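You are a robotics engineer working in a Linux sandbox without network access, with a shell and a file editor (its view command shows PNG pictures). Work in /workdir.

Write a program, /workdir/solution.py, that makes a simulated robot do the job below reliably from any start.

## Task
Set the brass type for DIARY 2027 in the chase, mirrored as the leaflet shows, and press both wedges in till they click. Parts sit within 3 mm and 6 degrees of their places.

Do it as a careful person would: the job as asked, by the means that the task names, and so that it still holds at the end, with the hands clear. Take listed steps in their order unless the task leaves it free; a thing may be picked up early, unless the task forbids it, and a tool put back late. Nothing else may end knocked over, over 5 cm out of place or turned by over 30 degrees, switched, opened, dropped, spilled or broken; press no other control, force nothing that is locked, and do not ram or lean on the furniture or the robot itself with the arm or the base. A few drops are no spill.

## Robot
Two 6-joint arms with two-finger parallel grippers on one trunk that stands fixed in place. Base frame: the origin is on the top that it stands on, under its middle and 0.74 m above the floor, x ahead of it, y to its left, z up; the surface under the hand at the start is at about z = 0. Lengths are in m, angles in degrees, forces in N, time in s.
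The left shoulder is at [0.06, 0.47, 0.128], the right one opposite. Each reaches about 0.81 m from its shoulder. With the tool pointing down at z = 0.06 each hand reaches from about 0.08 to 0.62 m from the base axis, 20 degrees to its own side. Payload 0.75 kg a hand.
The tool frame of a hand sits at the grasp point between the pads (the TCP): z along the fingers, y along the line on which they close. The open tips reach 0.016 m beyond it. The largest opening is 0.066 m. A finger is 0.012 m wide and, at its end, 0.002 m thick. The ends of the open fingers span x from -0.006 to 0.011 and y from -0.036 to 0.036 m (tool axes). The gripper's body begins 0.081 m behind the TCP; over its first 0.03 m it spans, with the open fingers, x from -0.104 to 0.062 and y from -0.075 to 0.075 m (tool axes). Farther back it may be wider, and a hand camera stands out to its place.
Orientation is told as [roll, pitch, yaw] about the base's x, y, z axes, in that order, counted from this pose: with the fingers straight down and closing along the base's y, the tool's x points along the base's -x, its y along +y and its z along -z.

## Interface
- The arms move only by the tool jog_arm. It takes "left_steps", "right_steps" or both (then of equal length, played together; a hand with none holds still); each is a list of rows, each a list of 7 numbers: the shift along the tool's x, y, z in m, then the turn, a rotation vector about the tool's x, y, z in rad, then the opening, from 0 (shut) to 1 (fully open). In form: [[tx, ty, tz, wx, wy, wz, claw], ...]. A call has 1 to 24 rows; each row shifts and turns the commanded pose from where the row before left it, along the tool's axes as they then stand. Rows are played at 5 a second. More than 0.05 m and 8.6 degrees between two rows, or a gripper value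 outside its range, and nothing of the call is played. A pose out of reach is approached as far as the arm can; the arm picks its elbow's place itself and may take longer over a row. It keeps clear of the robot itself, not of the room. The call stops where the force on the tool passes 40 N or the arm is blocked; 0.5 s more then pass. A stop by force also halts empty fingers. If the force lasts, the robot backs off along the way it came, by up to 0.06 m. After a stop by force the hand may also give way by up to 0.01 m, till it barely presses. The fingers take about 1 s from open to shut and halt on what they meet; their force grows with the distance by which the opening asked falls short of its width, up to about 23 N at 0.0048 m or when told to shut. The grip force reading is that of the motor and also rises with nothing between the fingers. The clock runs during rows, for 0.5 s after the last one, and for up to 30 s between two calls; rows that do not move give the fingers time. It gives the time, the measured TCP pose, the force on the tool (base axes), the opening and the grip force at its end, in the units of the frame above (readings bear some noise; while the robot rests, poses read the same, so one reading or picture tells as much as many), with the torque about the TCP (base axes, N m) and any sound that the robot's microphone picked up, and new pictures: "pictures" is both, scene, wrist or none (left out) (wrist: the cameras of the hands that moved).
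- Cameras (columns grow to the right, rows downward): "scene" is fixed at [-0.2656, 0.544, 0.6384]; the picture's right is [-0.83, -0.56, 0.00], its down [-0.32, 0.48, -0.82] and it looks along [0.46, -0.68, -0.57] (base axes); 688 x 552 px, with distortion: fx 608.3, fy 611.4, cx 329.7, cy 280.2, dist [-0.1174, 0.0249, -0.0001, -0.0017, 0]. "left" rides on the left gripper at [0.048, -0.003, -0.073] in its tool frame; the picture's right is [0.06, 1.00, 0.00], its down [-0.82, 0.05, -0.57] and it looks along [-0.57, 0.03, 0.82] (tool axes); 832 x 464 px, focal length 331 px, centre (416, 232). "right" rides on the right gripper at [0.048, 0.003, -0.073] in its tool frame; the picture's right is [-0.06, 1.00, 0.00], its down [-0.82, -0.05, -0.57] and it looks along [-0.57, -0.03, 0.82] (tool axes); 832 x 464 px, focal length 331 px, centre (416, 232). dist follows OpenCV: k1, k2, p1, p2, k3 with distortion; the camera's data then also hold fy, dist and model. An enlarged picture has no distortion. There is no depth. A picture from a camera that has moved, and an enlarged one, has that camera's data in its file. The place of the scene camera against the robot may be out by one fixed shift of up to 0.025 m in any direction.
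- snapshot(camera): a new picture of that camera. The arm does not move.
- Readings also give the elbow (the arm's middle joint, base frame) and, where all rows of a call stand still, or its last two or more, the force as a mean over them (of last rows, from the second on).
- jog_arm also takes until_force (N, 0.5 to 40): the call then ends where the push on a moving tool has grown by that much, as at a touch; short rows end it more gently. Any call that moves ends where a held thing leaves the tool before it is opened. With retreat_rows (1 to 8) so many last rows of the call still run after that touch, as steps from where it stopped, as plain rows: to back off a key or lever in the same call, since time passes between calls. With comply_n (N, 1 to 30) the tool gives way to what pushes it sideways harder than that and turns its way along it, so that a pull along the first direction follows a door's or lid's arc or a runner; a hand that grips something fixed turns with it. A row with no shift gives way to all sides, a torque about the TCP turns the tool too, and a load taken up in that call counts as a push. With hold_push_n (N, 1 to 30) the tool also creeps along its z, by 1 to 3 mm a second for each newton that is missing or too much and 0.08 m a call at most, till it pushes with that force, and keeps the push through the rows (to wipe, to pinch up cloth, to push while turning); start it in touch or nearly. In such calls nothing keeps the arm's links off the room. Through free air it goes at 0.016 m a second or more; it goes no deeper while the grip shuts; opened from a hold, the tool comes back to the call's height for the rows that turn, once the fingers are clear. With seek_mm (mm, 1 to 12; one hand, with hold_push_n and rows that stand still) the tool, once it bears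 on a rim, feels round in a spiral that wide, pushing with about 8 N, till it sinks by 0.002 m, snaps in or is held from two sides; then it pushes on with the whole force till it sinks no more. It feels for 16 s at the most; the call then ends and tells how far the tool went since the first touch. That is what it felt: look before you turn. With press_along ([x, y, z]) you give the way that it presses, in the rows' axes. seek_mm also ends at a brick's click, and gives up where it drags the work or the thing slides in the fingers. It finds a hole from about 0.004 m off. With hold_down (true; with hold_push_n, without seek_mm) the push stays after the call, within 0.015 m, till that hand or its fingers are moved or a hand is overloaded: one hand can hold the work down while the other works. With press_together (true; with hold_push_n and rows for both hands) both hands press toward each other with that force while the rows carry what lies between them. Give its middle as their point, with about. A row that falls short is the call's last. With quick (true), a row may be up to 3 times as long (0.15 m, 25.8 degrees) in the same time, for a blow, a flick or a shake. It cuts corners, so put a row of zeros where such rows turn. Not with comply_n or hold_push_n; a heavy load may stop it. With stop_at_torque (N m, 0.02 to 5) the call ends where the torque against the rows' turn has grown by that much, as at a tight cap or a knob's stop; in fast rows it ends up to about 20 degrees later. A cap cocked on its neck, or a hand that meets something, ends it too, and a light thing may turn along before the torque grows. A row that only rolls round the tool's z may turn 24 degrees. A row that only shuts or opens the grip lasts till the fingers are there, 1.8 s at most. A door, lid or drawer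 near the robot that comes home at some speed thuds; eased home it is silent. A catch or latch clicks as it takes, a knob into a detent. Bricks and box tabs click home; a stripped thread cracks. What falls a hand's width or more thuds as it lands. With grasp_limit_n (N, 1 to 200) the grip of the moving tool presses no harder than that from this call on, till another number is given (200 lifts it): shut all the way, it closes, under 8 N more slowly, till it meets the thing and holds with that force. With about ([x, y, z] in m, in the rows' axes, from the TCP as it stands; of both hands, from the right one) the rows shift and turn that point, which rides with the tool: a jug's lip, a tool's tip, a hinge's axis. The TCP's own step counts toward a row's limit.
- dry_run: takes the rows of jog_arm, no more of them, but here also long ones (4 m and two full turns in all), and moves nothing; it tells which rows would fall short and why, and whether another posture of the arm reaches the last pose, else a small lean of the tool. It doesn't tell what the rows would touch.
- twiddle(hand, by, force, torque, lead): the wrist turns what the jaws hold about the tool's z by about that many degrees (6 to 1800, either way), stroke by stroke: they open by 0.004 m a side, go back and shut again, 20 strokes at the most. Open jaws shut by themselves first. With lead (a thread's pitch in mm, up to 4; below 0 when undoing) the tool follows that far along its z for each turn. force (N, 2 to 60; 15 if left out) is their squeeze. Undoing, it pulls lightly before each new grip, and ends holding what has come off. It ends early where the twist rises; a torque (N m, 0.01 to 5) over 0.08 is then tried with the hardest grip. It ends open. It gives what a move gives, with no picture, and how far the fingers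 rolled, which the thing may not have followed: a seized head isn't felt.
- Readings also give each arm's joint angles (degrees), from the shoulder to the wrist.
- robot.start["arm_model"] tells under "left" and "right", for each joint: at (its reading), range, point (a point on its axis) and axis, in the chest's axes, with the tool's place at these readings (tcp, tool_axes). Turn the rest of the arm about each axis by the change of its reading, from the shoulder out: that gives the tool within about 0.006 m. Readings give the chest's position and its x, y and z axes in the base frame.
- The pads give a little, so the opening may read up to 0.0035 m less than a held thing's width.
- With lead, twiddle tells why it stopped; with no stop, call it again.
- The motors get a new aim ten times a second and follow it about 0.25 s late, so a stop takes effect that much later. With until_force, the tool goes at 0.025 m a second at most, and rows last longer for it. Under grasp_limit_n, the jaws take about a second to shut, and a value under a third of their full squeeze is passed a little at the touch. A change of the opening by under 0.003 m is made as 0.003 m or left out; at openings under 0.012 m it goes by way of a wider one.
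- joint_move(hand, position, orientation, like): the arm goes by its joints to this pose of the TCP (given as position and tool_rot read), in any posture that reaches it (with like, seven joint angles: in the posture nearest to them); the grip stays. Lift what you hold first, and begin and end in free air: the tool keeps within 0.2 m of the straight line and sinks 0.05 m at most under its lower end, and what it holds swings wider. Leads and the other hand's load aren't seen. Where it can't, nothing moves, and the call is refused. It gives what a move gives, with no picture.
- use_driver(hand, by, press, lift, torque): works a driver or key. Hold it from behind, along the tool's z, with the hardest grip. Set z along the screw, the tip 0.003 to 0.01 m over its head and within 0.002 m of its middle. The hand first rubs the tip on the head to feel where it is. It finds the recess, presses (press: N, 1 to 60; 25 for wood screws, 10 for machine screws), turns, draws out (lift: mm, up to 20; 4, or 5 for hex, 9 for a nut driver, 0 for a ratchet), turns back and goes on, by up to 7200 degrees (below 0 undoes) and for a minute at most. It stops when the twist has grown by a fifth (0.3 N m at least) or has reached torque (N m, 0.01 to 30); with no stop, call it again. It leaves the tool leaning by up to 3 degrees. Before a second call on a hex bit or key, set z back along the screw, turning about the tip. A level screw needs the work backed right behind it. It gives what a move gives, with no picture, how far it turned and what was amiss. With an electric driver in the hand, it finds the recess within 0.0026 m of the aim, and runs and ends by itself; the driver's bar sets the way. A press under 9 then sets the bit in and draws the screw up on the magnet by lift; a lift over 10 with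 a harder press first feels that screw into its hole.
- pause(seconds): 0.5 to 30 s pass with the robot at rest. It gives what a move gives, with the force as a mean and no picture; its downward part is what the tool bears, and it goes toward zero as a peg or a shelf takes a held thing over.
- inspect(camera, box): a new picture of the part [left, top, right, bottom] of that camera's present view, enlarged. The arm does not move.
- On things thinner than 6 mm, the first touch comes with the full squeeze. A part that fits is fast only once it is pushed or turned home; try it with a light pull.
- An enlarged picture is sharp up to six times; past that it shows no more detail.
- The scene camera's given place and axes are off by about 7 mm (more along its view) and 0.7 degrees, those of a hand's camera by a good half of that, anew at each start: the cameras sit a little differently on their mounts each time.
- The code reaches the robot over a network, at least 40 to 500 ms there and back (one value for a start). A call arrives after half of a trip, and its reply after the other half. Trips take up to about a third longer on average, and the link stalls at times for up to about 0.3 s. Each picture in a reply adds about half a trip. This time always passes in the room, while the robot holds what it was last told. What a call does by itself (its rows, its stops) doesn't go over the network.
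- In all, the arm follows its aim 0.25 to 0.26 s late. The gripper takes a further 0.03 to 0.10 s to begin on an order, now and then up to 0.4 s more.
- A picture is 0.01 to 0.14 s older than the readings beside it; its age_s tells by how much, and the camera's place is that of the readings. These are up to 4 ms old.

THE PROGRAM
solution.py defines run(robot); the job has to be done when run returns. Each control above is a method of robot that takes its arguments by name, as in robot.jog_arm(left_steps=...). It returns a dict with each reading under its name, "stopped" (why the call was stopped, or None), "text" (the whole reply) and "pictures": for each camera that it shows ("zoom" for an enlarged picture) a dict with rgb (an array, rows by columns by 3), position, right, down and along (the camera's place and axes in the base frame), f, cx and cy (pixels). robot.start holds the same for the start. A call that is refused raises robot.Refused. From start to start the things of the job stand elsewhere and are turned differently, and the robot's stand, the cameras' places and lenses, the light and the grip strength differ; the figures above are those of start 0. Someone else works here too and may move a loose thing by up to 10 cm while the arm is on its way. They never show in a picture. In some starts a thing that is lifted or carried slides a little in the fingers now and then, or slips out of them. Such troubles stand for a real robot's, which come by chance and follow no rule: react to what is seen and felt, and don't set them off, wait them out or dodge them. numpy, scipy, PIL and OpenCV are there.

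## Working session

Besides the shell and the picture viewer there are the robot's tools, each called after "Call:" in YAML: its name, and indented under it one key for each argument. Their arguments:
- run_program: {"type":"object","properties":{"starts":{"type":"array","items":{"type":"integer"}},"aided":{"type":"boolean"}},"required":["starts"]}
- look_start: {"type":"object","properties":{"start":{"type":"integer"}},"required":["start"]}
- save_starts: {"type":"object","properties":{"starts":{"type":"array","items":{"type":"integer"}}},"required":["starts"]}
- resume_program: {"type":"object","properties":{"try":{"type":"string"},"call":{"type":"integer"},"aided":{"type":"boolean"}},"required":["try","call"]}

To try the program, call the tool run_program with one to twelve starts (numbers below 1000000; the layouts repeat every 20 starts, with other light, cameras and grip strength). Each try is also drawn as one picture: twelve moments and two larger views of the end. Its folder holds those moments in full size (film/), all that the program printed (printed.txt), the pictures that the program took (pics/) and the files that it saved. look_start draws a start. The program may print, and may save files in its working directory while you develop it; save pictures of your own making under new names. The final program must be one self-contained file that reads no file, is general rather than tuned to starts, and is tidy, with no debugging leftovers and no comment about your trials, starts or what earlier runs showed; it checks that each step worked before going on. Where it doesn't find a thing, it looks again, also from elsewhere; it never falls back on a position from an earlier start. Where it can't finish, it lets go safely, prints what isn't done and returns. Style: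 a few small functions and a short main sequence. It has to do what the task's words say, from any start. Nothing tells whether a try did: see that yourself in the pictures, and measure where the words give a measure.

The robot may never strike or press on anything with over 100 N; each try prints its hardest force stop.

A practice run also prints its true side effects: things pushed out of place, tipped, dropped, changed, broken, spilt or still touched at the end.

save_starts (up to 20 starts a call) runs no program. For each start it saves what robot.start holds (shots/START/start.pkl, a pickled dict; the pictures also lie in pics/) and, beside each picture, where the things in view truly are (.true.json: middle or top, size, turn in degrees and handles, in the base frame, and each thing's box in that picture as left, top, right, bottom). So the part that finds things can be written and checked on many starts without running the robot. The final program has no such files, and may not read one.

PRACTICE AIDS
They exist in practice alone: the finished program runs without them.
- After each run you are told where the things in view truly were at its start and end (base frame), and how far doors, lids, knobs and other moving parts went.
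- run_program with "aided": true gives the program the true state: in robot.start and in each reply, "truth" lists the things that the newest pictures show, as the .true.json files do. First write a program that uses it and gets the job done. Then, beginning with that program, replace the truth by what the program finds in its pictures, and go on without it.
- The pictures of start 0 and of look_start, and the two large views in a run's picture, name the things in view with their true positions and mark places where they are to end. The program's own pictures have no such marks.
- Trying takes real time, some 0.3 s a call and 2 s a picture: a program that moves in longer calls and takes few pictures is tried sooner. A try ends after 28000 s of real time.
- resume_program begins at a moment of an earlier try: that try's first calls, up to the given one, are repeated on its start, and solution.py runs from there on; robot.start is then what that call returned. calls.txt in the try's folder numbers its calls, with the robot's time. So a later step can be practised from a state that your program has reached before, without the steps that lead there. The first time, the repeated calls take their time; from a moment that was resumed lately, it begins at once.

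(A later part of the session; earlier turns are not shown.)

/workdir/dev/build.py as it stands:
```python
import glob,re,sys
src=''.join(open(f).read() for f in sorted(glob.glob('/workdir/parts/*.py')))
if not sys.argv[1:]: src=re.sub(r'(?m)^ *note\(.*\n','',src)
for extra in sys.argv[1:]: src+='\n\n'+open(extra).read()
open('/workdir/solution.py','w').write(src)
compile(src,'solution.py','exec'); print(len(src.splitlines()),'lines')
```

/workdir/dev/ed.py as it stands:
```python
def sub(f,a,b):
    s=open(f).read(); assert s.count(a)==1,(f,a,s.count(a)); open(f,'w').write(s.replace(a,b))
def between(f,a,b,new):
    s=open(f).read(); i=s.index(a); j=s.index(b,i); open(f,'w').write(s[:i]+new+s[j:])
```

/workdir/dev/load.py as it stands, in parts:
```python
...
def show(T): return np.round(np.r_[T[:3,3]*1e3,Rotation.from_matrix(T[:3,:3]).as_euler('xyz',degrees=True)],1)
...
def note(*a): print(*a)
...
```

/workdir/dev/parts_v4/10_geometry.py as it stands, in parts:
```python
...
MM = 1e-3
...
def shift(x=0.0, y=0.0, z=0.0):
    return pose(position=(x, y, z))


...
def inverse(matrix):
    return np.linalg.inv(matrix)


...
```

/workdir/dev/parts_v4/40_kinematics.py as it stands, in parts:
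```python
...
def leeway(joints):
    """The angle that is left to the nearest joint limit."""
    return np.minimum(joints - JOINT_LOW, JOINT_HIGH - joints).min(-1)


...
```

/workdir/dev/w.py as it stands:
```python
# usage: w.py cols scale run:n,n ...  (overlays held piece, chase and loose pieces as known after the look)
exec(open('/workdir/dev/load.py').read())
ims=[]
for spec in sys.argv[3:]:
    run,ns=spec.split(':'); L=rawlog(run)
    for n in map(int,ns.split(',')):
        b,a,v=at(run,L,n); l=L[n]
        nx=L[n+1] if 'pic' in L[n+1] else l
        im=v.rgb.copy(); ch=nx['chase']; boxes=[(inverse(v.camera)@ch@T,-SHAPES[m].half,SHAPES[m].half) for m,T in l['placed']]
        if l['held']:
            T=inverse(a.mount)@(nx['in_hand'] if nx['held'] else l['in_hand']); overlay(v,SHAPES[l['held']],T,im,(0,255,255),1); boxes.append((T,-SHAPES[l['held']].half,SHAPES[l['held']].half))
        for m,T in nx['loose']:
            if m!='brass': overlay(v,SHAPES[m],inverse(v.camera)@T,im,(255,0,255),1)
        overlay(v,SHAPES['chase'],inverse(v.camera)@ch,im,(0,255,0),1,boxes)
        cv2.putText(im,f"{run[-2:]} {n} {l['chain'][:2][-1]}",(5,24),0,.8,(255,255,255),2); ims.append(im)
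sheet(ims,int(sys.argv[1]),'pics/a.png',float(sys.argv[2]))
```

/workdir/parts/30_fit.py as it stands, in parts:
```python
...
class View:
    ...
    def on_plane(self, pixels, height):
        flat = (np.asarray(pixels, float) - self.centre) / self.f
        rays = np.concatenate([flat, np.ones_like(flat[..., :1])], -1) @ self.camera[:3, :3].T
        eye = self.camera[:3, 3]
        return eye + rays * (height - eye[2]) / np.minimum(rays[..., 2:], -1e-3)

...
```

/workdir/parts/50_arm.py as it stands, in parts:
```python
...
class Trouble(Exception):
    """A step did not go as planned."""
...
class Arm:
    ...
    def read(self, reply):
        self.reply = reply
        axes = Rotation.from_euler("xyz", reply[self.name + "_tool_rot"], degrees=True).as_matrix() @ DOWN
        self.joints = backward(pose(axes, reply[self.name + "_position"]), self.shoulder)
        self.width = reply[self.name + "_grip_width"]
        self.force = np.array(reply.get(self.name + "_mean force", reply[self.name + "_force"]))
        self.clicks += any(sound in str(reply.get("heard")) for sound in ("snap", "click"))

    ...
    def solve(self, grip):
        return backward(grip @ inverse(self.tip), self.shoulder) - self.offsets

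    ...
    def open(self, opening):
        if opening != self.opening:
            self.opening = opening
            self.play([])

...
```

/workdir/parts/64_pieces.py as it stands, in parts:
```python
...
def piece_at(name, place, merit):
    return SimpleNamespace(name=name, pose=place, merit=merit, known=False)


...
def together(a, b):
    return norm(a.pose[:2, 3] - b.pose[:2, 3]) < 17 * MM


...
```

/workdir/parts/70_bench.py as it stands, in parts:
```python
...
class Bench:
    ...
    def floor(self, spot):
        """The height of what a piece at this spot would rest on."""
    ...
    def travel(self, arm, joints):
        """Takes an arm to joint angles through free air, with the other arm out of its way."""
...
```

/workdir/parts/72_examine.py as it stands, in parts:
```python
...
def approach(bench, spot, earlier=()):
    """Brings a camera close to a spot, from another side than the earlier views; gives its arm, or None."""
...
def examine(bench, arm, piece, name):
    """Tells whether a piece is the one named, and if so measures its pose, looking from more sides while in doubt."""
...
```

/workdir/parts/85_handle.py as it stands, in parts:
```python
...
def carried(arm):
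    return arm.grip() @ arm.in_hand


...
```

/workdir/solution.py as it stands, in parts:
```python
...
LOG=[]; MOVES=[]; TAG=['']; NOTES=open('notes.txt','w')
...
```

```bash
cd /workdir && cat > /tmp/e3.py <<'E'
exec(open('/workdir/dev/ed.py').read())
f='/workdir/parts/72_examine.py'
between(f,'        if oddness > 0.5:','            bench.loose.pop()','''        if oddness < 0.5:
            continue
        spot = view.on_plane(pixel, bench.floor(view.on_plane(pixel, 40 * MM)) + 15 * MM)
        piece = piece_at("brass", shift(*spot), 0)
        if all(other.name in (name, "brass") for other in bench.loose if together(other, piece)):
            bench.loose = [other for other in bench.loose if not together(other, piece)] + [piece]
            if examine(bench, approach(bench, spot) or view.arm, piece, name):
                return piece
''')
E
python /tmp/e3.py; cat > dev/p_drop.py <<'E'
_line_up=line_up; DROPPED=[]
def line_up(bench,arm,place):
    k=len(bench.placed)
    rng=np.random.default_rng(int(abs(bench.robot.start['left_position'][0])*1e4)+k)
    if k not in DROPPED and rng.random()<0.4:
        DROPPED.append(k)
        off=np.array([rng.uniform(-60,60),rng.uniform(-45,45),0])*MM-place[:3,3]*[1,1,0]+Z*rng.uniform(45,70)*MM
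        q=arm.solve(bench.chase@shift(*off)@place@inverse(arm.in_hand))
        if leeway(q)>0:
            bench.travel(arm,q); note('DROP',arm.held.name,show(inverse(bench.chase)@carried(arm)),len(LOG))
            arm.open(arm.width+8*MM); arm.open(0)
            raise Trouble('test drop')
    return _line_up(bench,arm,place)
E
python dev/build.py dev/logging.inc dev/p_drop.py
```

```text
1880 lines
```

Call:
run_program:
  starts: [56,65,66,67,68,70]

```text
start 56: the program ran to its end; ended at 1449 s after 699 calls; force stops 0; side effects: none; picture: runs/022_start56/film.png
truly, at the start (base frame, m): type chase middle [0.21, 0.115, 0.01], turned -162.0 degrees; type letter d middle [0.336, 0.173, 0.012], turned 83.0 degrees; type letter i middle [0.512, 0.354, 0.012], turned 3.0 degrees; type letter a middle [0.322, 0.433, 0.02], turned 102.0 degrees; type letter r middle [0.425, 0.147, 0.012], turned -168.0 degrees; type letter y middle [0.337, 0.052, 0.012], turned -163.0 degrees; type figure two middle [0.218, -0.237, 0.012], turned -49.0 degrees; type figure nought middle [0.38, 0.092, 0.012], turned 179.0 degrees; type figure two middle [0.24, -0.068, 0.012], turned 37.0 degrees; type figure seven middle [0.573, -0.223, 0.012], turned -129.0 degrees; blank quad middle [0.406, -0.027, 0.018], turned -99.0 degrees; locking wedge middle [0.501, 0.157, 0.007], turned -169.0 degrees; locking wedge middle [0.414, 0.031, 0.007], turned -76.0 degrees; type figure six middle [0.337, -0.066, 0.02], turned -90.0 degrees; figure galley middle [0.375, -0.13, 0.007], turned -90.0 degrees; type letter e middle [0.399, 0.359, 0.02], turned -96.0 degrees
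truly, at the end (base frame, m): type chase middle [0.21, 0.114, 0.01], turned -162.0 degrees; type letter d middle [0.175, 0.079, 0.022], turned -162.0 degrees; type letter i middle [0.19, 0.084, 0.022], turned -162.0 degrees; type letter a middle [0.205, 0.089, 0.022], turned -162.0 degrees; type letter r middle [0.225, 0.095, 0.022], turned -162.0 degrees; type letter y middle [0.245, 0.102, 0.022], turned -162.0 degrees; type figure two middle [0.193, 0.133, 0.022], turned -162.0 degrees; type figure nought middle [0.176, 0.128, 0.022], turned 18.0 degrees; type figure two middle [0.159, 0.122, 0.022], turned -162.0 degrees; type figure seven middle [0.21, 0.138, 0.022], turned -162.0 degrees; blank quad middle [0.229, 0.145, 0.02], turned 18.0 degrees; locking wedge middle [0.262, 0.107, 0.023], turned 19.0 degrees; locking wedge middle [0.247, 0.151, 0.023], turned -162.0 degrees; type letter p middle [0.347, 0.475, 0.02], turned -94.0 degrees; letter galley middle [0.375, 0.39, 0.007], turned -97.0 degrees; type letter e middle [0.399, 0.359, 0.02], turned -96.0 degrees
Trouble: test drop
Trouble: test drop
Trouble: test drop
Trouble: test drop
placed 12 clicks [2, 0]

start 65: the program ran to its end; ended at 1188 s after 433 calls; force stops 0; side effects: none; picture: runs/022_start65/film.png
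truly, at the start (base frame, m): type chase middle [0.31, 0.015, 0.01], turned -90.0 degrees; type letter d middle [0.18, 0.046, 0.012], turned 35.0 degrees; type letter i middle [0.328, 0.402, 0.02], turned 38.0 degrees; type letter a middle [0.383, 0.131, 0.012], turned 104.0 degrees; type letter r middle [0.488, -0.019, 0.012], turned 25.0 degrees; type letter y middle [0.406, 0.007, 0.012], turned 86.0 degrees; type figure two middle [0.16, -0.064, 0.012], turned -81.0 degrees; type figure nought middle [0.498, -0.264, 0.012], turned -25.0 degrees; type figure two middle [0.436, -0.055, 0.012], turned 15.0 degrees; type figure seven middle [0.169, -0.127, 0.012], turned 152.0 degrees; blank quad middle [0.416, -0.189, 0.018], turned -76.0 degrees; locking wedge middle [0.468, 0.05, 0.007], turned 45.0 degrees; locking wedge middle [0.49, -0.161, 0.007], turned -110.0 degrees; type figure six middle [0.337, -0.166, 0.02], turned -90.0 degrees; figure galley middle [0.375, -0.23, 0.007], turned -90.0 degrees; type letter e middle [0.342, 0.275, 0.02], turned -93.0 degrees
truly, at the end (base frame, m): type chase middle [0.31, 0.015, 0.01], turned -90.0 degrees; type letter d middle [0.333, -0.029, 0.022], turned -90.0 degrees; type letter i middle [0.333, -0.013, 0.022], turned 90.0 degrees; type letter a middle [0.333, 0.003, 0.022], turned -90.0 degrees; type letter r middle [0.286, 0.043, 0.025], turned 0.0 degrees; type letter y middle [0.406, 0.007, 0.012], turned 86.0 degrees; type figure two middle [0.16, -0.064, 0.012], turned -81.0 degrees; type figure nought middle [0.498, -0.264, 0.012], turned -25.0 degrees; type figure two middle [0.436, -0.055, 0.012], turned 15.0 degrees; type figure seven middle [0.169, -0.127, 0.012], turned 152.0 degrees; blank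 quad middle [0.416, -0.189, 0.018], turned -76.0 degrees; locking wedge middle [0.468, 0.05, 0.007], turned 45.0 degrees; locking wedge middle [0.49, -0.161, 0.007], turned -110.0 degrees; type letter p middle [0.284, 0.388, 0.02], turned -92.0 degrees; letter galley middle [0.316, 0.304, 0.007], turned -95.0 degrees; type letter e middle [0.342, 0.275, 0.02], turned -93.0 degrees
Trouble: test drop
Trouble: the I does not lie as it did
Trouble: test drop
Trouble: the A does not lie as it did
Trouble: test drop
Trouble: no hand can take the R where it lies
Trouble: no hand can take the R where it lies
Trouble: no hand can take the R where it lies
Trouble: no hand can take the R where it lies
Trouble: no hand can take the R where it lies
Trouble: no hand can take the R where it lies
Not done: set the R, set the Y, set the 2, set the 0, set the 2, set the 7, set the quad, set the upper wedge, press the upper wedge, set the lower wedge, press the lower wedge
placed 3 clicks [0, 0]

start 66: the program ran to its end; ended at 1893 s after 954 calls; force stops 0; side effects: none; picture: runs/022_start66/film.png
truly, at the start (base frame, m): type chase middle [0.352, 0.042, 0.01], turned -173.0 degrees; type letter d middle [0.499, 0.028, 0.012], turned 177.0 degrees; type letter i middle [0.281, 0.329, 0.006], turned 109.0 degrees; type letter a middle [0.5, 0.163, 0.012], turned 161.0 degrees; type letter r middle [0.431, 0.472, 0.012], turned 104.0 degrees; type letter y middle [0.268, 0.44, 0.012], turned -88.0 degrees; type figure two middle [0.21, -0.188, 0.012], turned 64.0 degrees; type figure nought middle [0.489, -0.124, 0.012], turned 120.0 degrees; type figure two middle [0.18, -0.093, 0.012], turned -142.0 degrees; type figure seven middle [0.209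, -0.043, 0.012], turned -47.0 degrees; blank quad middle [0.442, -0.315, 0.018], turned 35.0 degrees; locking wedge middle [0.358, -0.085, 0.007], turned -49.0 degrees; locking wedge middle [0.208, 0.086, 0.007], turned 1.0 degrees; type letter e middle [0.403, 0.233, 0.02], turned -89.0 degrees; type figure six middle [0.368, -0.199, 0.02], turned -84.0 degrees; letter galley middle [0.375, 0.26, 0.007], turned -90.0 degrees
truly, at the end (base frame, m): type chase middle [0.352, 0.042, 0.01], turned -173.0 degrees; type letter d middle [0.311, 0.014, 0.022], turned -173.0 degrees; type letter i middle [0.327, 0.016, 0.022], turned -173.0 degrees; type letter a middle [0.343, 0.018, 0.022], turned -173.0 degrees; type letter r middle [0.364, 0.02, 0.022], turned -173.0 degrees; type letter y middle [0.384, 0.022, 0.022], turned -173.0 degrees; type figure two middle [0.328, -0.058, 0.012], turned -90.0 degrees; type figure nought middle [0.489, -0.124, 0.012], turned 120.0 degrees; type figure two middle [0.377, -0.033, 0.012], turned 0.0 degrees; type figure seven middle [0.209, -0.043, 0.012], turned -47.0 degrees; blank quad middle [0.442, -0.315, 0.018], turned 35.0 degrees; locking wedge middle [0.358, -0.085, 0.007], turned -49.0 degrees; locking wedge middle [0.208, 0.086, 0.007], turned 1.0 degrees; type letter p middle [0.337, 0.341, 0.02], turned -87.0 degrees; letter galley middle [0.375, 0.26, 0.007], turned -90.0 degrees; figure galley middle [0.412, -0.259, 0.007], turned -84.0 degrees
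Trouble: the I does not sit in its place
Trouble: test drop
Trouble: test drop
Trouble: no grip brings the 2 to its seat
Trouble: no grip brings the 2 to its seat
Trouble: no grip brings the 2 to its seat
Trouble: no grip brings the 2 to its seat
Trouble: no grip brings the 2 to its seat
Trouble: no grip brings the 2 to its seat
Trouble: no grip brings the 2 to its seat
Not done: set the 2, set the 0, set the 2, set the 7, set the quad, set the upper wedge, press the upper wedge, set the lower wedge, press the lower wedge
placed 5 clicks [0, 0]

start 67: the program ran to its end; ended at 616 s after 175 calls; force stops 0; side effects: none; picture: runs/022_start67/film.png
truly, at the start (base frame, m): type chase middle [0.198, -0.096, 0.01], turned -94.0 degrees; type letter d middle [0.376, -0.001, 0.012], turned -173.0 degrees; type letter i middle [0.299, -0.002, 0.012], turned 74.0 degrees; type letter a middle [0.105, 0.013, 0.012], turned 27.0 degrees; type letter r middle [0.34, -0.143, 0.012], turned -139.0 degrees; type letter y middle [0.165, 0.114, 0.012], turned 21.0 degrees; type figure two middle [0.089, -0.156, 0.012], turned -53.0 degrees; type figure nought middle [0.234, -0.458, 0.012], turned -65.0 degrees; type figure two middle [0.043, -0.341, 0.012], turned 28.0 degrees; type figure seven middle [0.031, -0.193, 0.012], turned 174.0 degrees; blank quad middle [0.365, -0.508, 0.01], turned 21.0 degrees; locking wedge middle [0.394, 0.077, 0.007], turned -83.0 degrees; locking wedge middle [0.4, -0.122, 0.007], turned 40.0 degrees; figure galley middle [0.294, -0.322, 0.007], turned -95.0 degrees; type figure six middle [0.261, -0.255, 0.02], turned -95.0 degrees; letter galley middle [0.275, 0.16, 0.007], turned -90.0 degrees
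truly, at the end (base frame, m): type chase middle [0.198, -0.096, 0.01], turned -94.0 degrees; type letter d middle [0.224, -0.082, 0.026], turned -4.0 degrees; type letter i middle [0.299, -0.002, 0.012], turned 74.0 degrees; type letter a middle [0.105, 0.013, 0.012], turned 27.0 degrees; type letter r middle [0.34, -0.143, 0.012], turned -139.0 degrees; type letter y middle [0.165, 0.114, 0.012], turned 21.0 degrees; type figure two middle [0.089, -0.156, 0.012], turned -53.0 degrees; type figure nought middle [0.234, -0.458, 0.012], turned -65.0 degrees; type figure two middle [0.043, -0.341, 0.012], turned 28.0 degrees; type figure seven middle [0.031, -0.193, 0.012], turned 174.0 degrees; blank quad middle [0.365, -0.508, 0.01], turned 21.0 degrees; locking wedge middle [0.394, 0.077, 0.007], turned -83.0 degrees; locking wedge middle [0.4, -0.122, 0.007], turned 40.0 degrees; figure galley middle [0.294, -0.322, 0.007], turned -95.0 degrees; type figure six middle [0.261, -0.255, 0.02], turned -95.0 degrees; type letter p middle [0.237, 0.241, 0.02], turned -87.0 degrees
Trouble: test drop
Trouble: no hand can take the D where it lies
Trouble: no hand can take the D where it lies
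Trouble: no hand can take the D where it lies
Trouble: no hand can take the D where it lies
Trouble: no hand can take the D where it lies
Trouble: no hand can take the D where it lies
Not done: set the D, set the I, set the A, set the R, set the Y, set the 2, set the 0, set the 2, set the 7, set the quad, set the upper wedge, press the upper wedge, set the lower wedge, press the lower wedge
placed 0 clicks [0, 0]

start 68: the program ran to its end; ended at 744 s after 250 calls; force stops 0; side effects: none; picture: runs/022_start68/film.png
truly, at the start (base frame, m): type chase middle [0.168, 0.085, 0.01], turned 26.0 degrees; type letter d middle [0.44, 0.005, 0.012], turned -128.0 degrees; type letter i middle [0.427, 0.204, 0.006], turned 13.0 degrees; type letter a middle [0.351, 0.225, 0.02], turned -9.0 degrees; type letter r middle [0.338, 0.488, 0.012], turned 67.0 degrees; type letter y middle [0.565, 0.289, 0.012], turned 120.0 degrees; type figure two middle [0.463, -0.046, 0.012], turned -15.0 degrees; type figure nought middle [0.228, -0.184, 0.02], turned -98.0 degrees; type figure two middle [0.308, 0.0, 0.012], turned -63.0 degrees; type figure seven middle [0.425, -0.213, 0.012], turned 138.0 degrees; blank quad middle [0.275, -0.218, 0.018], turned -54.0 degrees; locking wedge middle [0.156, 0.224, 0.007], turned -40.0 degrees; locking wedge middle [0.305, 0.145, 0.007], turned -145.0 degrees; type letter e middle [0.353, 0.283, 0.02], turned -89.0 degrees; type figure six middle [0.226, -0.139, 0.02], turned -74.0 degrees; letter galley middle [0.325, 0.31, 0.007], turned -90.0 degrees
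truly, at the end (base frame, m): type chase middle [0.168, 0.085, 0.01], turned 26.0 degrees; type letter d middle [0.197, 0.125, 0.022], turned 26.0 degrees; type letter i middle [0.17, 0.063, 0.021], turned -61.0 degrees; type letter a middle [0.351, 0.225, 0.02], turned -9.0 degrees; type letter r middle [0.338, 0.488, 0.012], turned 67.0 degrees; type letter y middle [0.565, 0.289, 0.012], turned 120.0 degrees; type figure two middle [0.463, -0.046, 0.012], turned -15.0 degrees; type figure nought middle [0.228, -0.184, 0.02], turned -98.0 degrees; type figure two middle [0.308, 0.0, 0.012], turned -63.0 degrees; type figure seven middle [0.425, -0.213, 0.012], turned 138.0 degrees; blank quad middle [0.275, -0.218, 0.018], turned -54.0 degrees; locking wedge middle [0.156, 0.224, 0.007], turned -40.0 degrees; locking wedge middle [0.305, 0.145, 0.007], turned -145.0 degrees; type letter p middle [0.287, 0.391, 0.02], turned -87.0 degrees; letter galley middle [0.325, 0.31, 0.007], turned -90.0 degrees; type letter e middle [0.353, 0.283, 0.02], turned -89.0 degrees
Trouble: test drop
Trouble: no hand can take the I where it lies
Trouble: no hand can take the I where it lies
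Trouble: no hand can take the I where it lies
Trouble: no hand can take the I where it lies
Trouble: no hand can take the I where it lies
Trouble: the I does not lie as it did
Not done: set the I, set the A, set the R, set the Y, set the 2, set the 0, set the 2, set the 7, set the quad, set the upper wedge, press the upper wedge, set the lower wedge, press the lower wedge
placed 1 clicks [0, 0]

start 70: the program ran to its end; ended at 836 s after 272 calls; force stops 0; side effects: none; picture: runs/022_start70/film.png
truly, at the start (base frame, m): type chase middle [0.21, -0.035, 0.01], turned -90.0 degrees; type letter d middle [0.036, 0.12, 0.012], turned 40.0 degrees; type letter i middle [0.397, 0.099, 0.012], turned -44.0 degrees; type letter a middle [0.242, 0.163, 0.02], turned 13.0 degrees; type letter r middle [0.418, 0.21, 0.012], turned 13.0 degrees; type letter y middle [0.088, 0.066, 0.012], turned -120.0 degrees; type figure two middle [0.271, -0.214, 0.02], turned -100.0 degrees; type figure nought middle [0.313, -0.13, 0.012], turned 115.0 degrees; type figure two middle [0.051, -0.197, 0.012], turned 128.0 degrees; type figure seven middle [0.072, -0.075, 0.012], turned 9.0 degrees; blank quad middle [0.317, -0.459, 0.01], turned 49.0 degrees; locking wedge middle [0.357, -0.014, 0.007], turned -63.0 degrees; locking wedge middle [0.082, -0.021, 0.007], turned -94.0 degrees; type figure six middle [0.244, -0.261, 0.02], turned -76.0 degrees; figure galley middle [0.297, -0.313, 0.007], turned -76.0 degrees; type letter e middle [0.298, 0.198, 0.02], turned -87.0 degrees
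truly, at the end (base frame, m): type chase middle [0.21, -0.035, 0.01], turned -90.0 degrees; type letter d middle [0.233, -0.079, 0.022], turned -91.0 degrees; type letter i middle [0.232, -0.042, 0.026], turned -78.0 degrees; type letter a middle [0.242, 0.163, 0.02], turned 13.0 degrees; type letter r middle [0.418, 0.21, 0.012], turned 13.0 degrees; type letter y middle [0.088, 0.066, 0.012], turned -120.0 degrees; type figure two middle [0.271, -0.214, 0.02], turned -100.0 degrees; type figure nought middle [0.313, -0.13, 0.012], turned 115.0 degrees; type figure two middle [0.051, -0.197, 0.012], turned 128.0 degrees; type figure seven middle [0.072, -0.075, 0.012], turned 9.0 degrees; blank quad middle [0.317, -0.459, 0.01], turned 49.0 degrees; locking wedge middle [0.357, -0.014, 0.007], turned -63.0 degrees; locking wedge middle [0.082, -0.021, 0.007], turned -94.0 degrees; type letter p middle [0.229, 0.304, 0.02], turned -85.0 degrees; figure galley middle [0.297, -0.313, 0.007], turned -76.0 degrees; type figure six middle [0.244, -0.261, 0.02], turned -76.0 degrees
Trouble: test drop
Trouble: test drop
Trouble: no hand can take the I where it lies
Trouble: the I does not lie as it did
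Trouble: no hand can take the I where it lies
Trouble: the I does not lie as it did
Trouble: no hand can take the I where it lies
Trouble: the I does not lie as it did
Not done: set the I, set the A, set the R, set the Y, set the 2, set the 0, set the 2, set the 7, set the quad, set the upper wedge, press the upper wedge, set the lower wedge, press the lower wedge
placed 1 clicks [0, 0]
```

```bash
cd /workdir && for s in 65 66 67 68 70; do echo == $s; grep -v "^   \(held\|chase\|lower\|error\|home\|TEXT\)" runs/022_start$s/notes.txt | awk '/DROP/{c++} c' | tail -n $([ $s = 66 ] && echo 44 || echo 9) | cut -c1-150; done
```

```text
== 65
   odd 124 0.9
   examine R 125 [22.9 14.5 11.5  8.3  4.7] [0.34 0.23 0.15 0.29 0.21] [279.8  41.9  28.1  89.6  64.4  -0.9]
TROUBLE no hand can take the R where it lies 999 1089
   odd 127 0.9
   examine R 128 [22.6 11.1  9.4  8.7  8.4] [0.33 0.15 0.15 0.13 0.29] [280.1  42.1  28.   89.5  64.4  -1. ]
TROUBLE no hand can take the R where it lies 999 1122
   odd 130 0.9
   examine R 131 [22.3 14.1 13.8 11.9] [0.33 0.19 0.16 0.17] [280.2  41.8  27.9  89.3  64.5  -1.2]
TROUBLE no hand can take the R where it lies 999 1155
== 66
   gripped 0.0165 [ 0.6  0.  -0.5  0.   0.   0. ]
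   examine 2 203 [30.] [0.45] [375.3 -36.4  11.5  -0.   -0.3  90.1]
2 right [375.3 -36.4  11.5  -0.   -0.3  90.1] stop [ 0.    0.01 -1.  ] 1525
   hover 204 0.52 [-0.4  0.5 -0.2 -0.4  0.  -0. ]
   gripped 0.0165 [-0.4  0.  -0.3  0.   0.   0. ]
   examine 2 208 [26.7] [0.42] [326.2 -60.2  11.9  -0.    0.3 -89.9]
2 right [326.2 -60.2  11.9  -0.    0.3 -89.9] stop [-0.  0. -1.] 1567
   hover 209 0.52 [-0.4  0.  -0.8 -0.4  0.   0.1]
   gripped 0.0165 [-0.1 -0.  -0.6  0.   0.   0. ]
TROUBLE no grip brings the 2 to its seat 832 1604
   examine 2 214 [29.5] [0.44] [324.6 -59.6  11.4   0.   -0.1 -90. ]
2 right [324.6 -59.6  11.4   0.   -0.1 -90. ] stop [ 0. -0. -1.] 1621
   hover 215 0.51 [-0.4  0.5 -0.1  0.1  0.1 -0.2]
   gripped 0.0165 [-1.2  0.   0.2  0.   0.   0. ]
   examine 2 219 [31.9] [0.48] [375.1 -34.6  11.1  -0.    0.  179.6]
2 right [375.1 -34.6  11.1  -0.    0.  179.6] stop [ 0.  0. -1.] 1656
   hover 220 0.52 [0.1 1.1 0.3 0.  0.1 0.1]
   gripped 0.0165 [-0.5 -0.  -0.6  0.   0.   0. ]
   examine 2 224 [30.2] [0.48] [323.9 -60.4  11.    0.1   0.3 -90.3]
2 right [323.9 -60.4  11.    0.1   0.3 -90.3] stop [ 0.    0.01 -1.  ] 1690
   hover 225 0.52 [-0.6  0.4  0.3 -0.4  0.2  0.1]
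   gripped 0.0165 [-0.4 -0.  -0.1  0.   0.   0. ]
   examine 2 229 [30.] [0.45] [375.9 -35.7  11.5   0.1   0.3 -89.8]
2 right [375.9 -35.7  11.5   0.1   0.3 -89.8] stop [ 0.    0.01 -1.  ] 1720
   hover 230 0.52 [-0.5  0.4 -0.4 -0.4  0.1 -0.1]
   gripped 0.0165 [ 0.3 -0.  -0.8  0.   0.   0. ]
TROUBLE no grip brings the 2 to its seat 832 1756
   examine 2 235 [29.8] [0.44] [324.6 -59.8  11.7  -0.   -0.1 -89.9]
2 right [324.6 -59.8  11.7  -0.   -0.1 -89.9] stop [-0. -0. -1.] 1768
   hover 236 0.52 [-0.1  0.4 -0.6  0.   0.1 -0.3]
   gripped 0.0165 [-0.3  0.  -0.3  0.   0.   0. ]
   examine 2 240 [29.] [0.43] [324.3 -60.8  11.2   0.    0.3 -90.3]
2 right [324.3 -60.8  11.2   0.    0.3 -90.3] stop [ 0.  0. -1.] 1804
   hover 241 0.52 [-0.3  0.8 -0.2 -0.3  0.1  0.1]
   gripped 0.0165 [-0.5  0.   0.9  0.   0.   0. ]
   examine 2 245 [28.5] [0.43] [326.4 -60.6  11.4   0.    0.3 -90.4]
2 right [326.4 -60.6  11.4   0.    0.3 -90.4] stop [ 0.  0. -1.] 1831
   hover 246 0.52 [-0.3  0.2 -0.1 -0.4  0.   0.2]
   gripped 0.0165 [ 0. -0.  1.  0.  0.  0.]
   examine 2 250 [28.3] [0.42] [326.3 -60.5  11.3   0.    0.3 -90.5]
2 right [326.3 -60.5  11.3   0.    0.3 -90.5] stop [ 0.  0. -1.] 1857
   hover 251 0.52 [-0.   0.  -0.2 -0.4  0.1  0.2]
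   gripped 0.0165 [-0.6  0.   0.8  0.   0.   0. ]
TROUBLE no grip brings the 2 to its seat 832 1881
== 67
   examine D 56 [21.  20.8 20.5 20.2] [0.36 0.39 0.37 0.36] [232.5 -81.7  32.1 -88.1 -22.7  -5.1]
   examine D 57 [34.8 32.2 31.8 28.6] [0.36 0.39 0.37 0.36] [232.5 -81.7  32.1 -88.1 -22.7  -5.1]
   examine D 58 [58.9 45.5 44.9 36.1] [0.42 0.36 0.37 0.36] [229.8 -80.   27.8 -91.1  58.5  -5.4]
TROUBLE no hand can take the D where it lies 287 558
   odd 60 0.93
   examine D 61 [19.6 19.6 18.9] [0.37 0.35 0.34] [231.3 -81.4  28.8 -87.9  58.   -2.7]
   examine D 62 [31.1 31.1 27. ] [0.37 0.35 0.34] [231.3 -81.4  28.8 -87.9  58.   -2.7]
   examine D 63 [58.6 45.  41. ] [0.43 0.35 0.34] [229.9 -79.9  27.5 -91.1  58.3  -5.5]
TROUBLE no hand can take the D where it lies 287 603
== 68
   examine I 75 [20.3 15.9  1.6  1.2  0.4] [0.24 0.22 0.21 0.18 0.32] [168.7  62.   21.1  80.6  75.   36.4]
TROUBLE no hand can take the I where it lies 681 301
   odd 77 0.91
   examine I 78 [9.9 7.8 2.4 2. ] [0.27 0.14 0.24 0.2 ] [167.2  62.   11.1 -38.4  80.3 -78.9]
   examine I 79 [12.1  8.5  3.7  2.4] [0.27 0.14 0.2  0.24] [167.2  62.   11.1 -38.4  80.3 -78.9]
   examine I 80 [22.1 13.7  3.4  2.8] [0.2  0.14 0.2  0.24] [ 178.6   74.2   12.  -168.9   82.2  149.6]
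I left [ 178.6   74.2   12.  -168.9   82.2  149.6] stop [-0.12  0.07 -0.99] 720
   hover 81 0.13 [ 0.2 -1.  -4.3 12.7 -6.2 -0.4]
TROUBLE the I does not lie as it did 729 301
== 70
   examine I 78 [6.8 2.7 2.4 1.7] [0.09 0.17 0.18 0.17] [ 227.   -39.8   20.3 -146.    55.6   81.9]
   odd 79 0.87
   examine I 80 [14.6  3.4  0.9  0.2 -0.3] [0.24 0.12 0.24 0.21 0.23] [226.5 -55.2  14.5 155.2  90.   64.9]
TROUBLE no hand can take the I where it lies 768 784
   odd 82 0.86
   examine I 83 [2.3 0.7 0.4 0.2] [0.26 0.23 0.1  0.21] [239.4 -34.3  23.8 101.1  85.4 100.2]
I right [239.4 -34.3  23.8 101.1  85.4 100.2] seat [-0.72  0.07 -0.69] 808
   hover 84 0.26 [-6.3  4.1  3.7 -0.2  9.3 -1. ]
TROUBLE the I does not lie as it did 768 820
```

```bash
cd /workdir && python dev/w.py 4 0.5 022_start65:124,125,131 022_start67:60,61,63 022_start68:75,78,80 022_start70:78,80,83; grep -n DROP runs/022_*/notes.txt | cut -c1-140; grep -A9 "DROP" runs/022_start66/notes.txt | cut -c1-130; grep -B22 "I does not sit" runs/022_start66/notes.txt | cut -c1-130
```

```text
runs/022_start56/notes.txt:94:DROP Y [ 10.9 -10.5  84.9  -8.8  -0.1   0.2] 68
runs/022_start56/notes.txt:138:DROP 2 [ 41.6 -28.   80.6  -9.5  -0.3  -0.2] 90
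runs/022_start56/notes.txt:250:DROP quad [30.4 40.2 70.4 -9.1  0.1  0.5] 141
runs/022_start56/notes.txt:286:DROP wedge [ -21.9   32.7   71.5    8.8   -0.4 -179.7] 172
runs/022_start65/notes.txt:31:DROP I [52.8 -5.1 88.6  8.7  0.2 -0.1] 43
runs/022_start65/notes.txt:83:DROP A [-42.3 -24.1  71.2   9.    0.3  -0. ] 86
runs/022_start65/notes.txt:133:DROP R [-49.6 -15.8  86.6  -8.5  -0.8  -0. ] 113
runs/022_start66/notes.txt:107:DROP R [52.7 -3.7 66.6  8.4 -0.2  0.2] 76
runs/022_start66/notes.txt:142:DROP Y [ 35.5 -11.6  69.3   8.8  -0.4   0.1] 91
runs/022_start67/notes.txt:9:DROP D [-24.1  -5.8  67.3   9.    0.1  -0. ] 34
runs/022_start68/notes.txt:42:DROP I [ -26.   -13.6   69.1    9.     0.1 -179.8] 52
runs/022_start70/notes.txt:9:DROP D [-45.6  37.1  68.6   9.1  -0.2   0.1] 33
runs/022_start70/notes.txt:53:DROP I [  2.7  23.3  67.   -8.8  -0.3 179.9] 58
DROP R [52.7 -3.7 66.6  8.4 -0.2  0.2] 76
TROUBLE test drop 577 271
   chase 76 0.42 140 [-0.42  0.04  0.28  0.05  0.16 -0.08]
   chase 77 0.39 134 [ 0.13 -0.03  0.81 -0.2   0.01  0.03]
   odd 77 0.72
   examine R 78 [31.6 15.1 12.5 12.  10.5] [0.49 0.3  0.28 0.25 0.17] [ 308.2   59.5   28.6   36.5  -32.2 -179.6]
R left [ 308.2   59.5   28.6   36.5  -32.2 -179.6] seat [-0.03 -0.54 -0.84] 593
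   hover 79 0.55 [-0.1  0.4  1.3 -0.3 -0.5  0.3]
   gripped 0.0246 [ 0.   0.   0.4 -0.   0.  -0. ]
   held 80 0.48 0.49 59 [-0.3 -0.  -0.4  0.4 -0.1 -0.4] 0.0246
--
DROP Y [ 35.5 -11.6  69.3   8.8  -0.4   0.1] 91
TROUBLE test drop 692 271
   chase 91 0.44 135 [-1.12 -0.02  0.78  0.13 -0.11  0.03]
   chase 92 0.37 124 [ 0.25 -0.04  0.01 -0.12 -0.   -0.12]
   odd 92 0.89
   examine Y 93 [21.5 16.1  9.9  9.2] [0.36 0.32 0.17 0.17] [ 309.7   60.8   24.8   89.9    0.1 -174.5]
Y left [ 309.7   60.8   24.8   89.9    0.1 -174.5] stop [ 0.06 -0.57 -0.82] 708
   hover 94 0.45 [-0.4  0.2 -0.5 -0.2  0.   0.1]
   gripped 0.0192 [ 0.8  0.  -0.1  0.   0.   0. ]
   held 95 0.42 0.43 51 [ 0.1 -0.1 -0.5  0.1 -0.1 -0.2] 0.0192
   gripped 0.0243 [ 0.6  0.   0.1  0.  -0.  -0. ]
   held 48 0.45 0.46 35 [ 0.3 -0.   0.2  0.1  0.   0. ] 0.0243
   held 49 0.51 0.51 35 [-0.   0.   0.1 -0.  -0.1 -0. ] 0.0243
   chase 49 0.42 113 [-0.09 -0.07 -0.33 -0.05 -0.08  0.18]
   held 50 0.52 0.54 35 [-0.  -0.   0.1 -0.  -0.1  0. ] 0.0243
   chase 50 0.41 72 [ 0.14 -0.3  -0.14 -0.04 -0.   -0.02]
   held 51 0.53 0.54 35 [-0.1 -0.   0.2 -0.  -0.   0. ] 0.0243
   chase 51 0.48 58 [0.02 0.07 0.07 0.03 0.01 0.05]
   error [-0.89 -0.12  0.82 -0.43  0.03 -0.22]
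   lower 1 [4.  9.7] [-0.3  2.3  9.8  9.   0.4 -0.2] [-0.71  0.57  4.31]
   lower 1 [-2.   9.7] [ 0.6 -2.6 10.6  9.3 -0.   0. ] [ 1.59 -6.47 -2.04]
   lower 1 [-0.7  5. ] [ 0.5 -1.2  6.   6.4  0.1  0.3] [-0.92  4.47  1.87]
   lower 1 [0. 1.] [-2.  -0.3  3.3  0.   0.4  0.1] [0.39 5.47 1.97]
   held 52 0.45 0.52 35 [-0.1 -0.   1.2  0.   2.2 -0. ] 0.0243
   chase 52 0.44 62 [ 0.24  0.18 -0.69 -0.16  0.01 -0.05]
   home [-3.6 -0.4  6.2  0.   0.8  0. ] [ 4.04 -3.46 -0.31]
   home [-4.2 -0.4  5.2  0.2  1.1  0.1] [3.99 1.37 5.27]
   home [-4.7 -0.3  4.8 -0.1  1.2 -0.1] [4.65 1.38 6.16]
   chase 53 0.47 106 [-0.43 -0.04  0.3   0.11 -0.13  0.12]
   placed 53 I 0.51 [-4.2 -0.1  1.3 -0.1 -0.1  0.1]
   chase 54 0.42 103 [-0.08  0.13  0.4   0.09  0.19 -0.22]
   placed 54 I 0.48 [-4.2  0.   1.2 -0.  -0.1  0.3]
TROUBLE the I does not sit in its place 442 271
```

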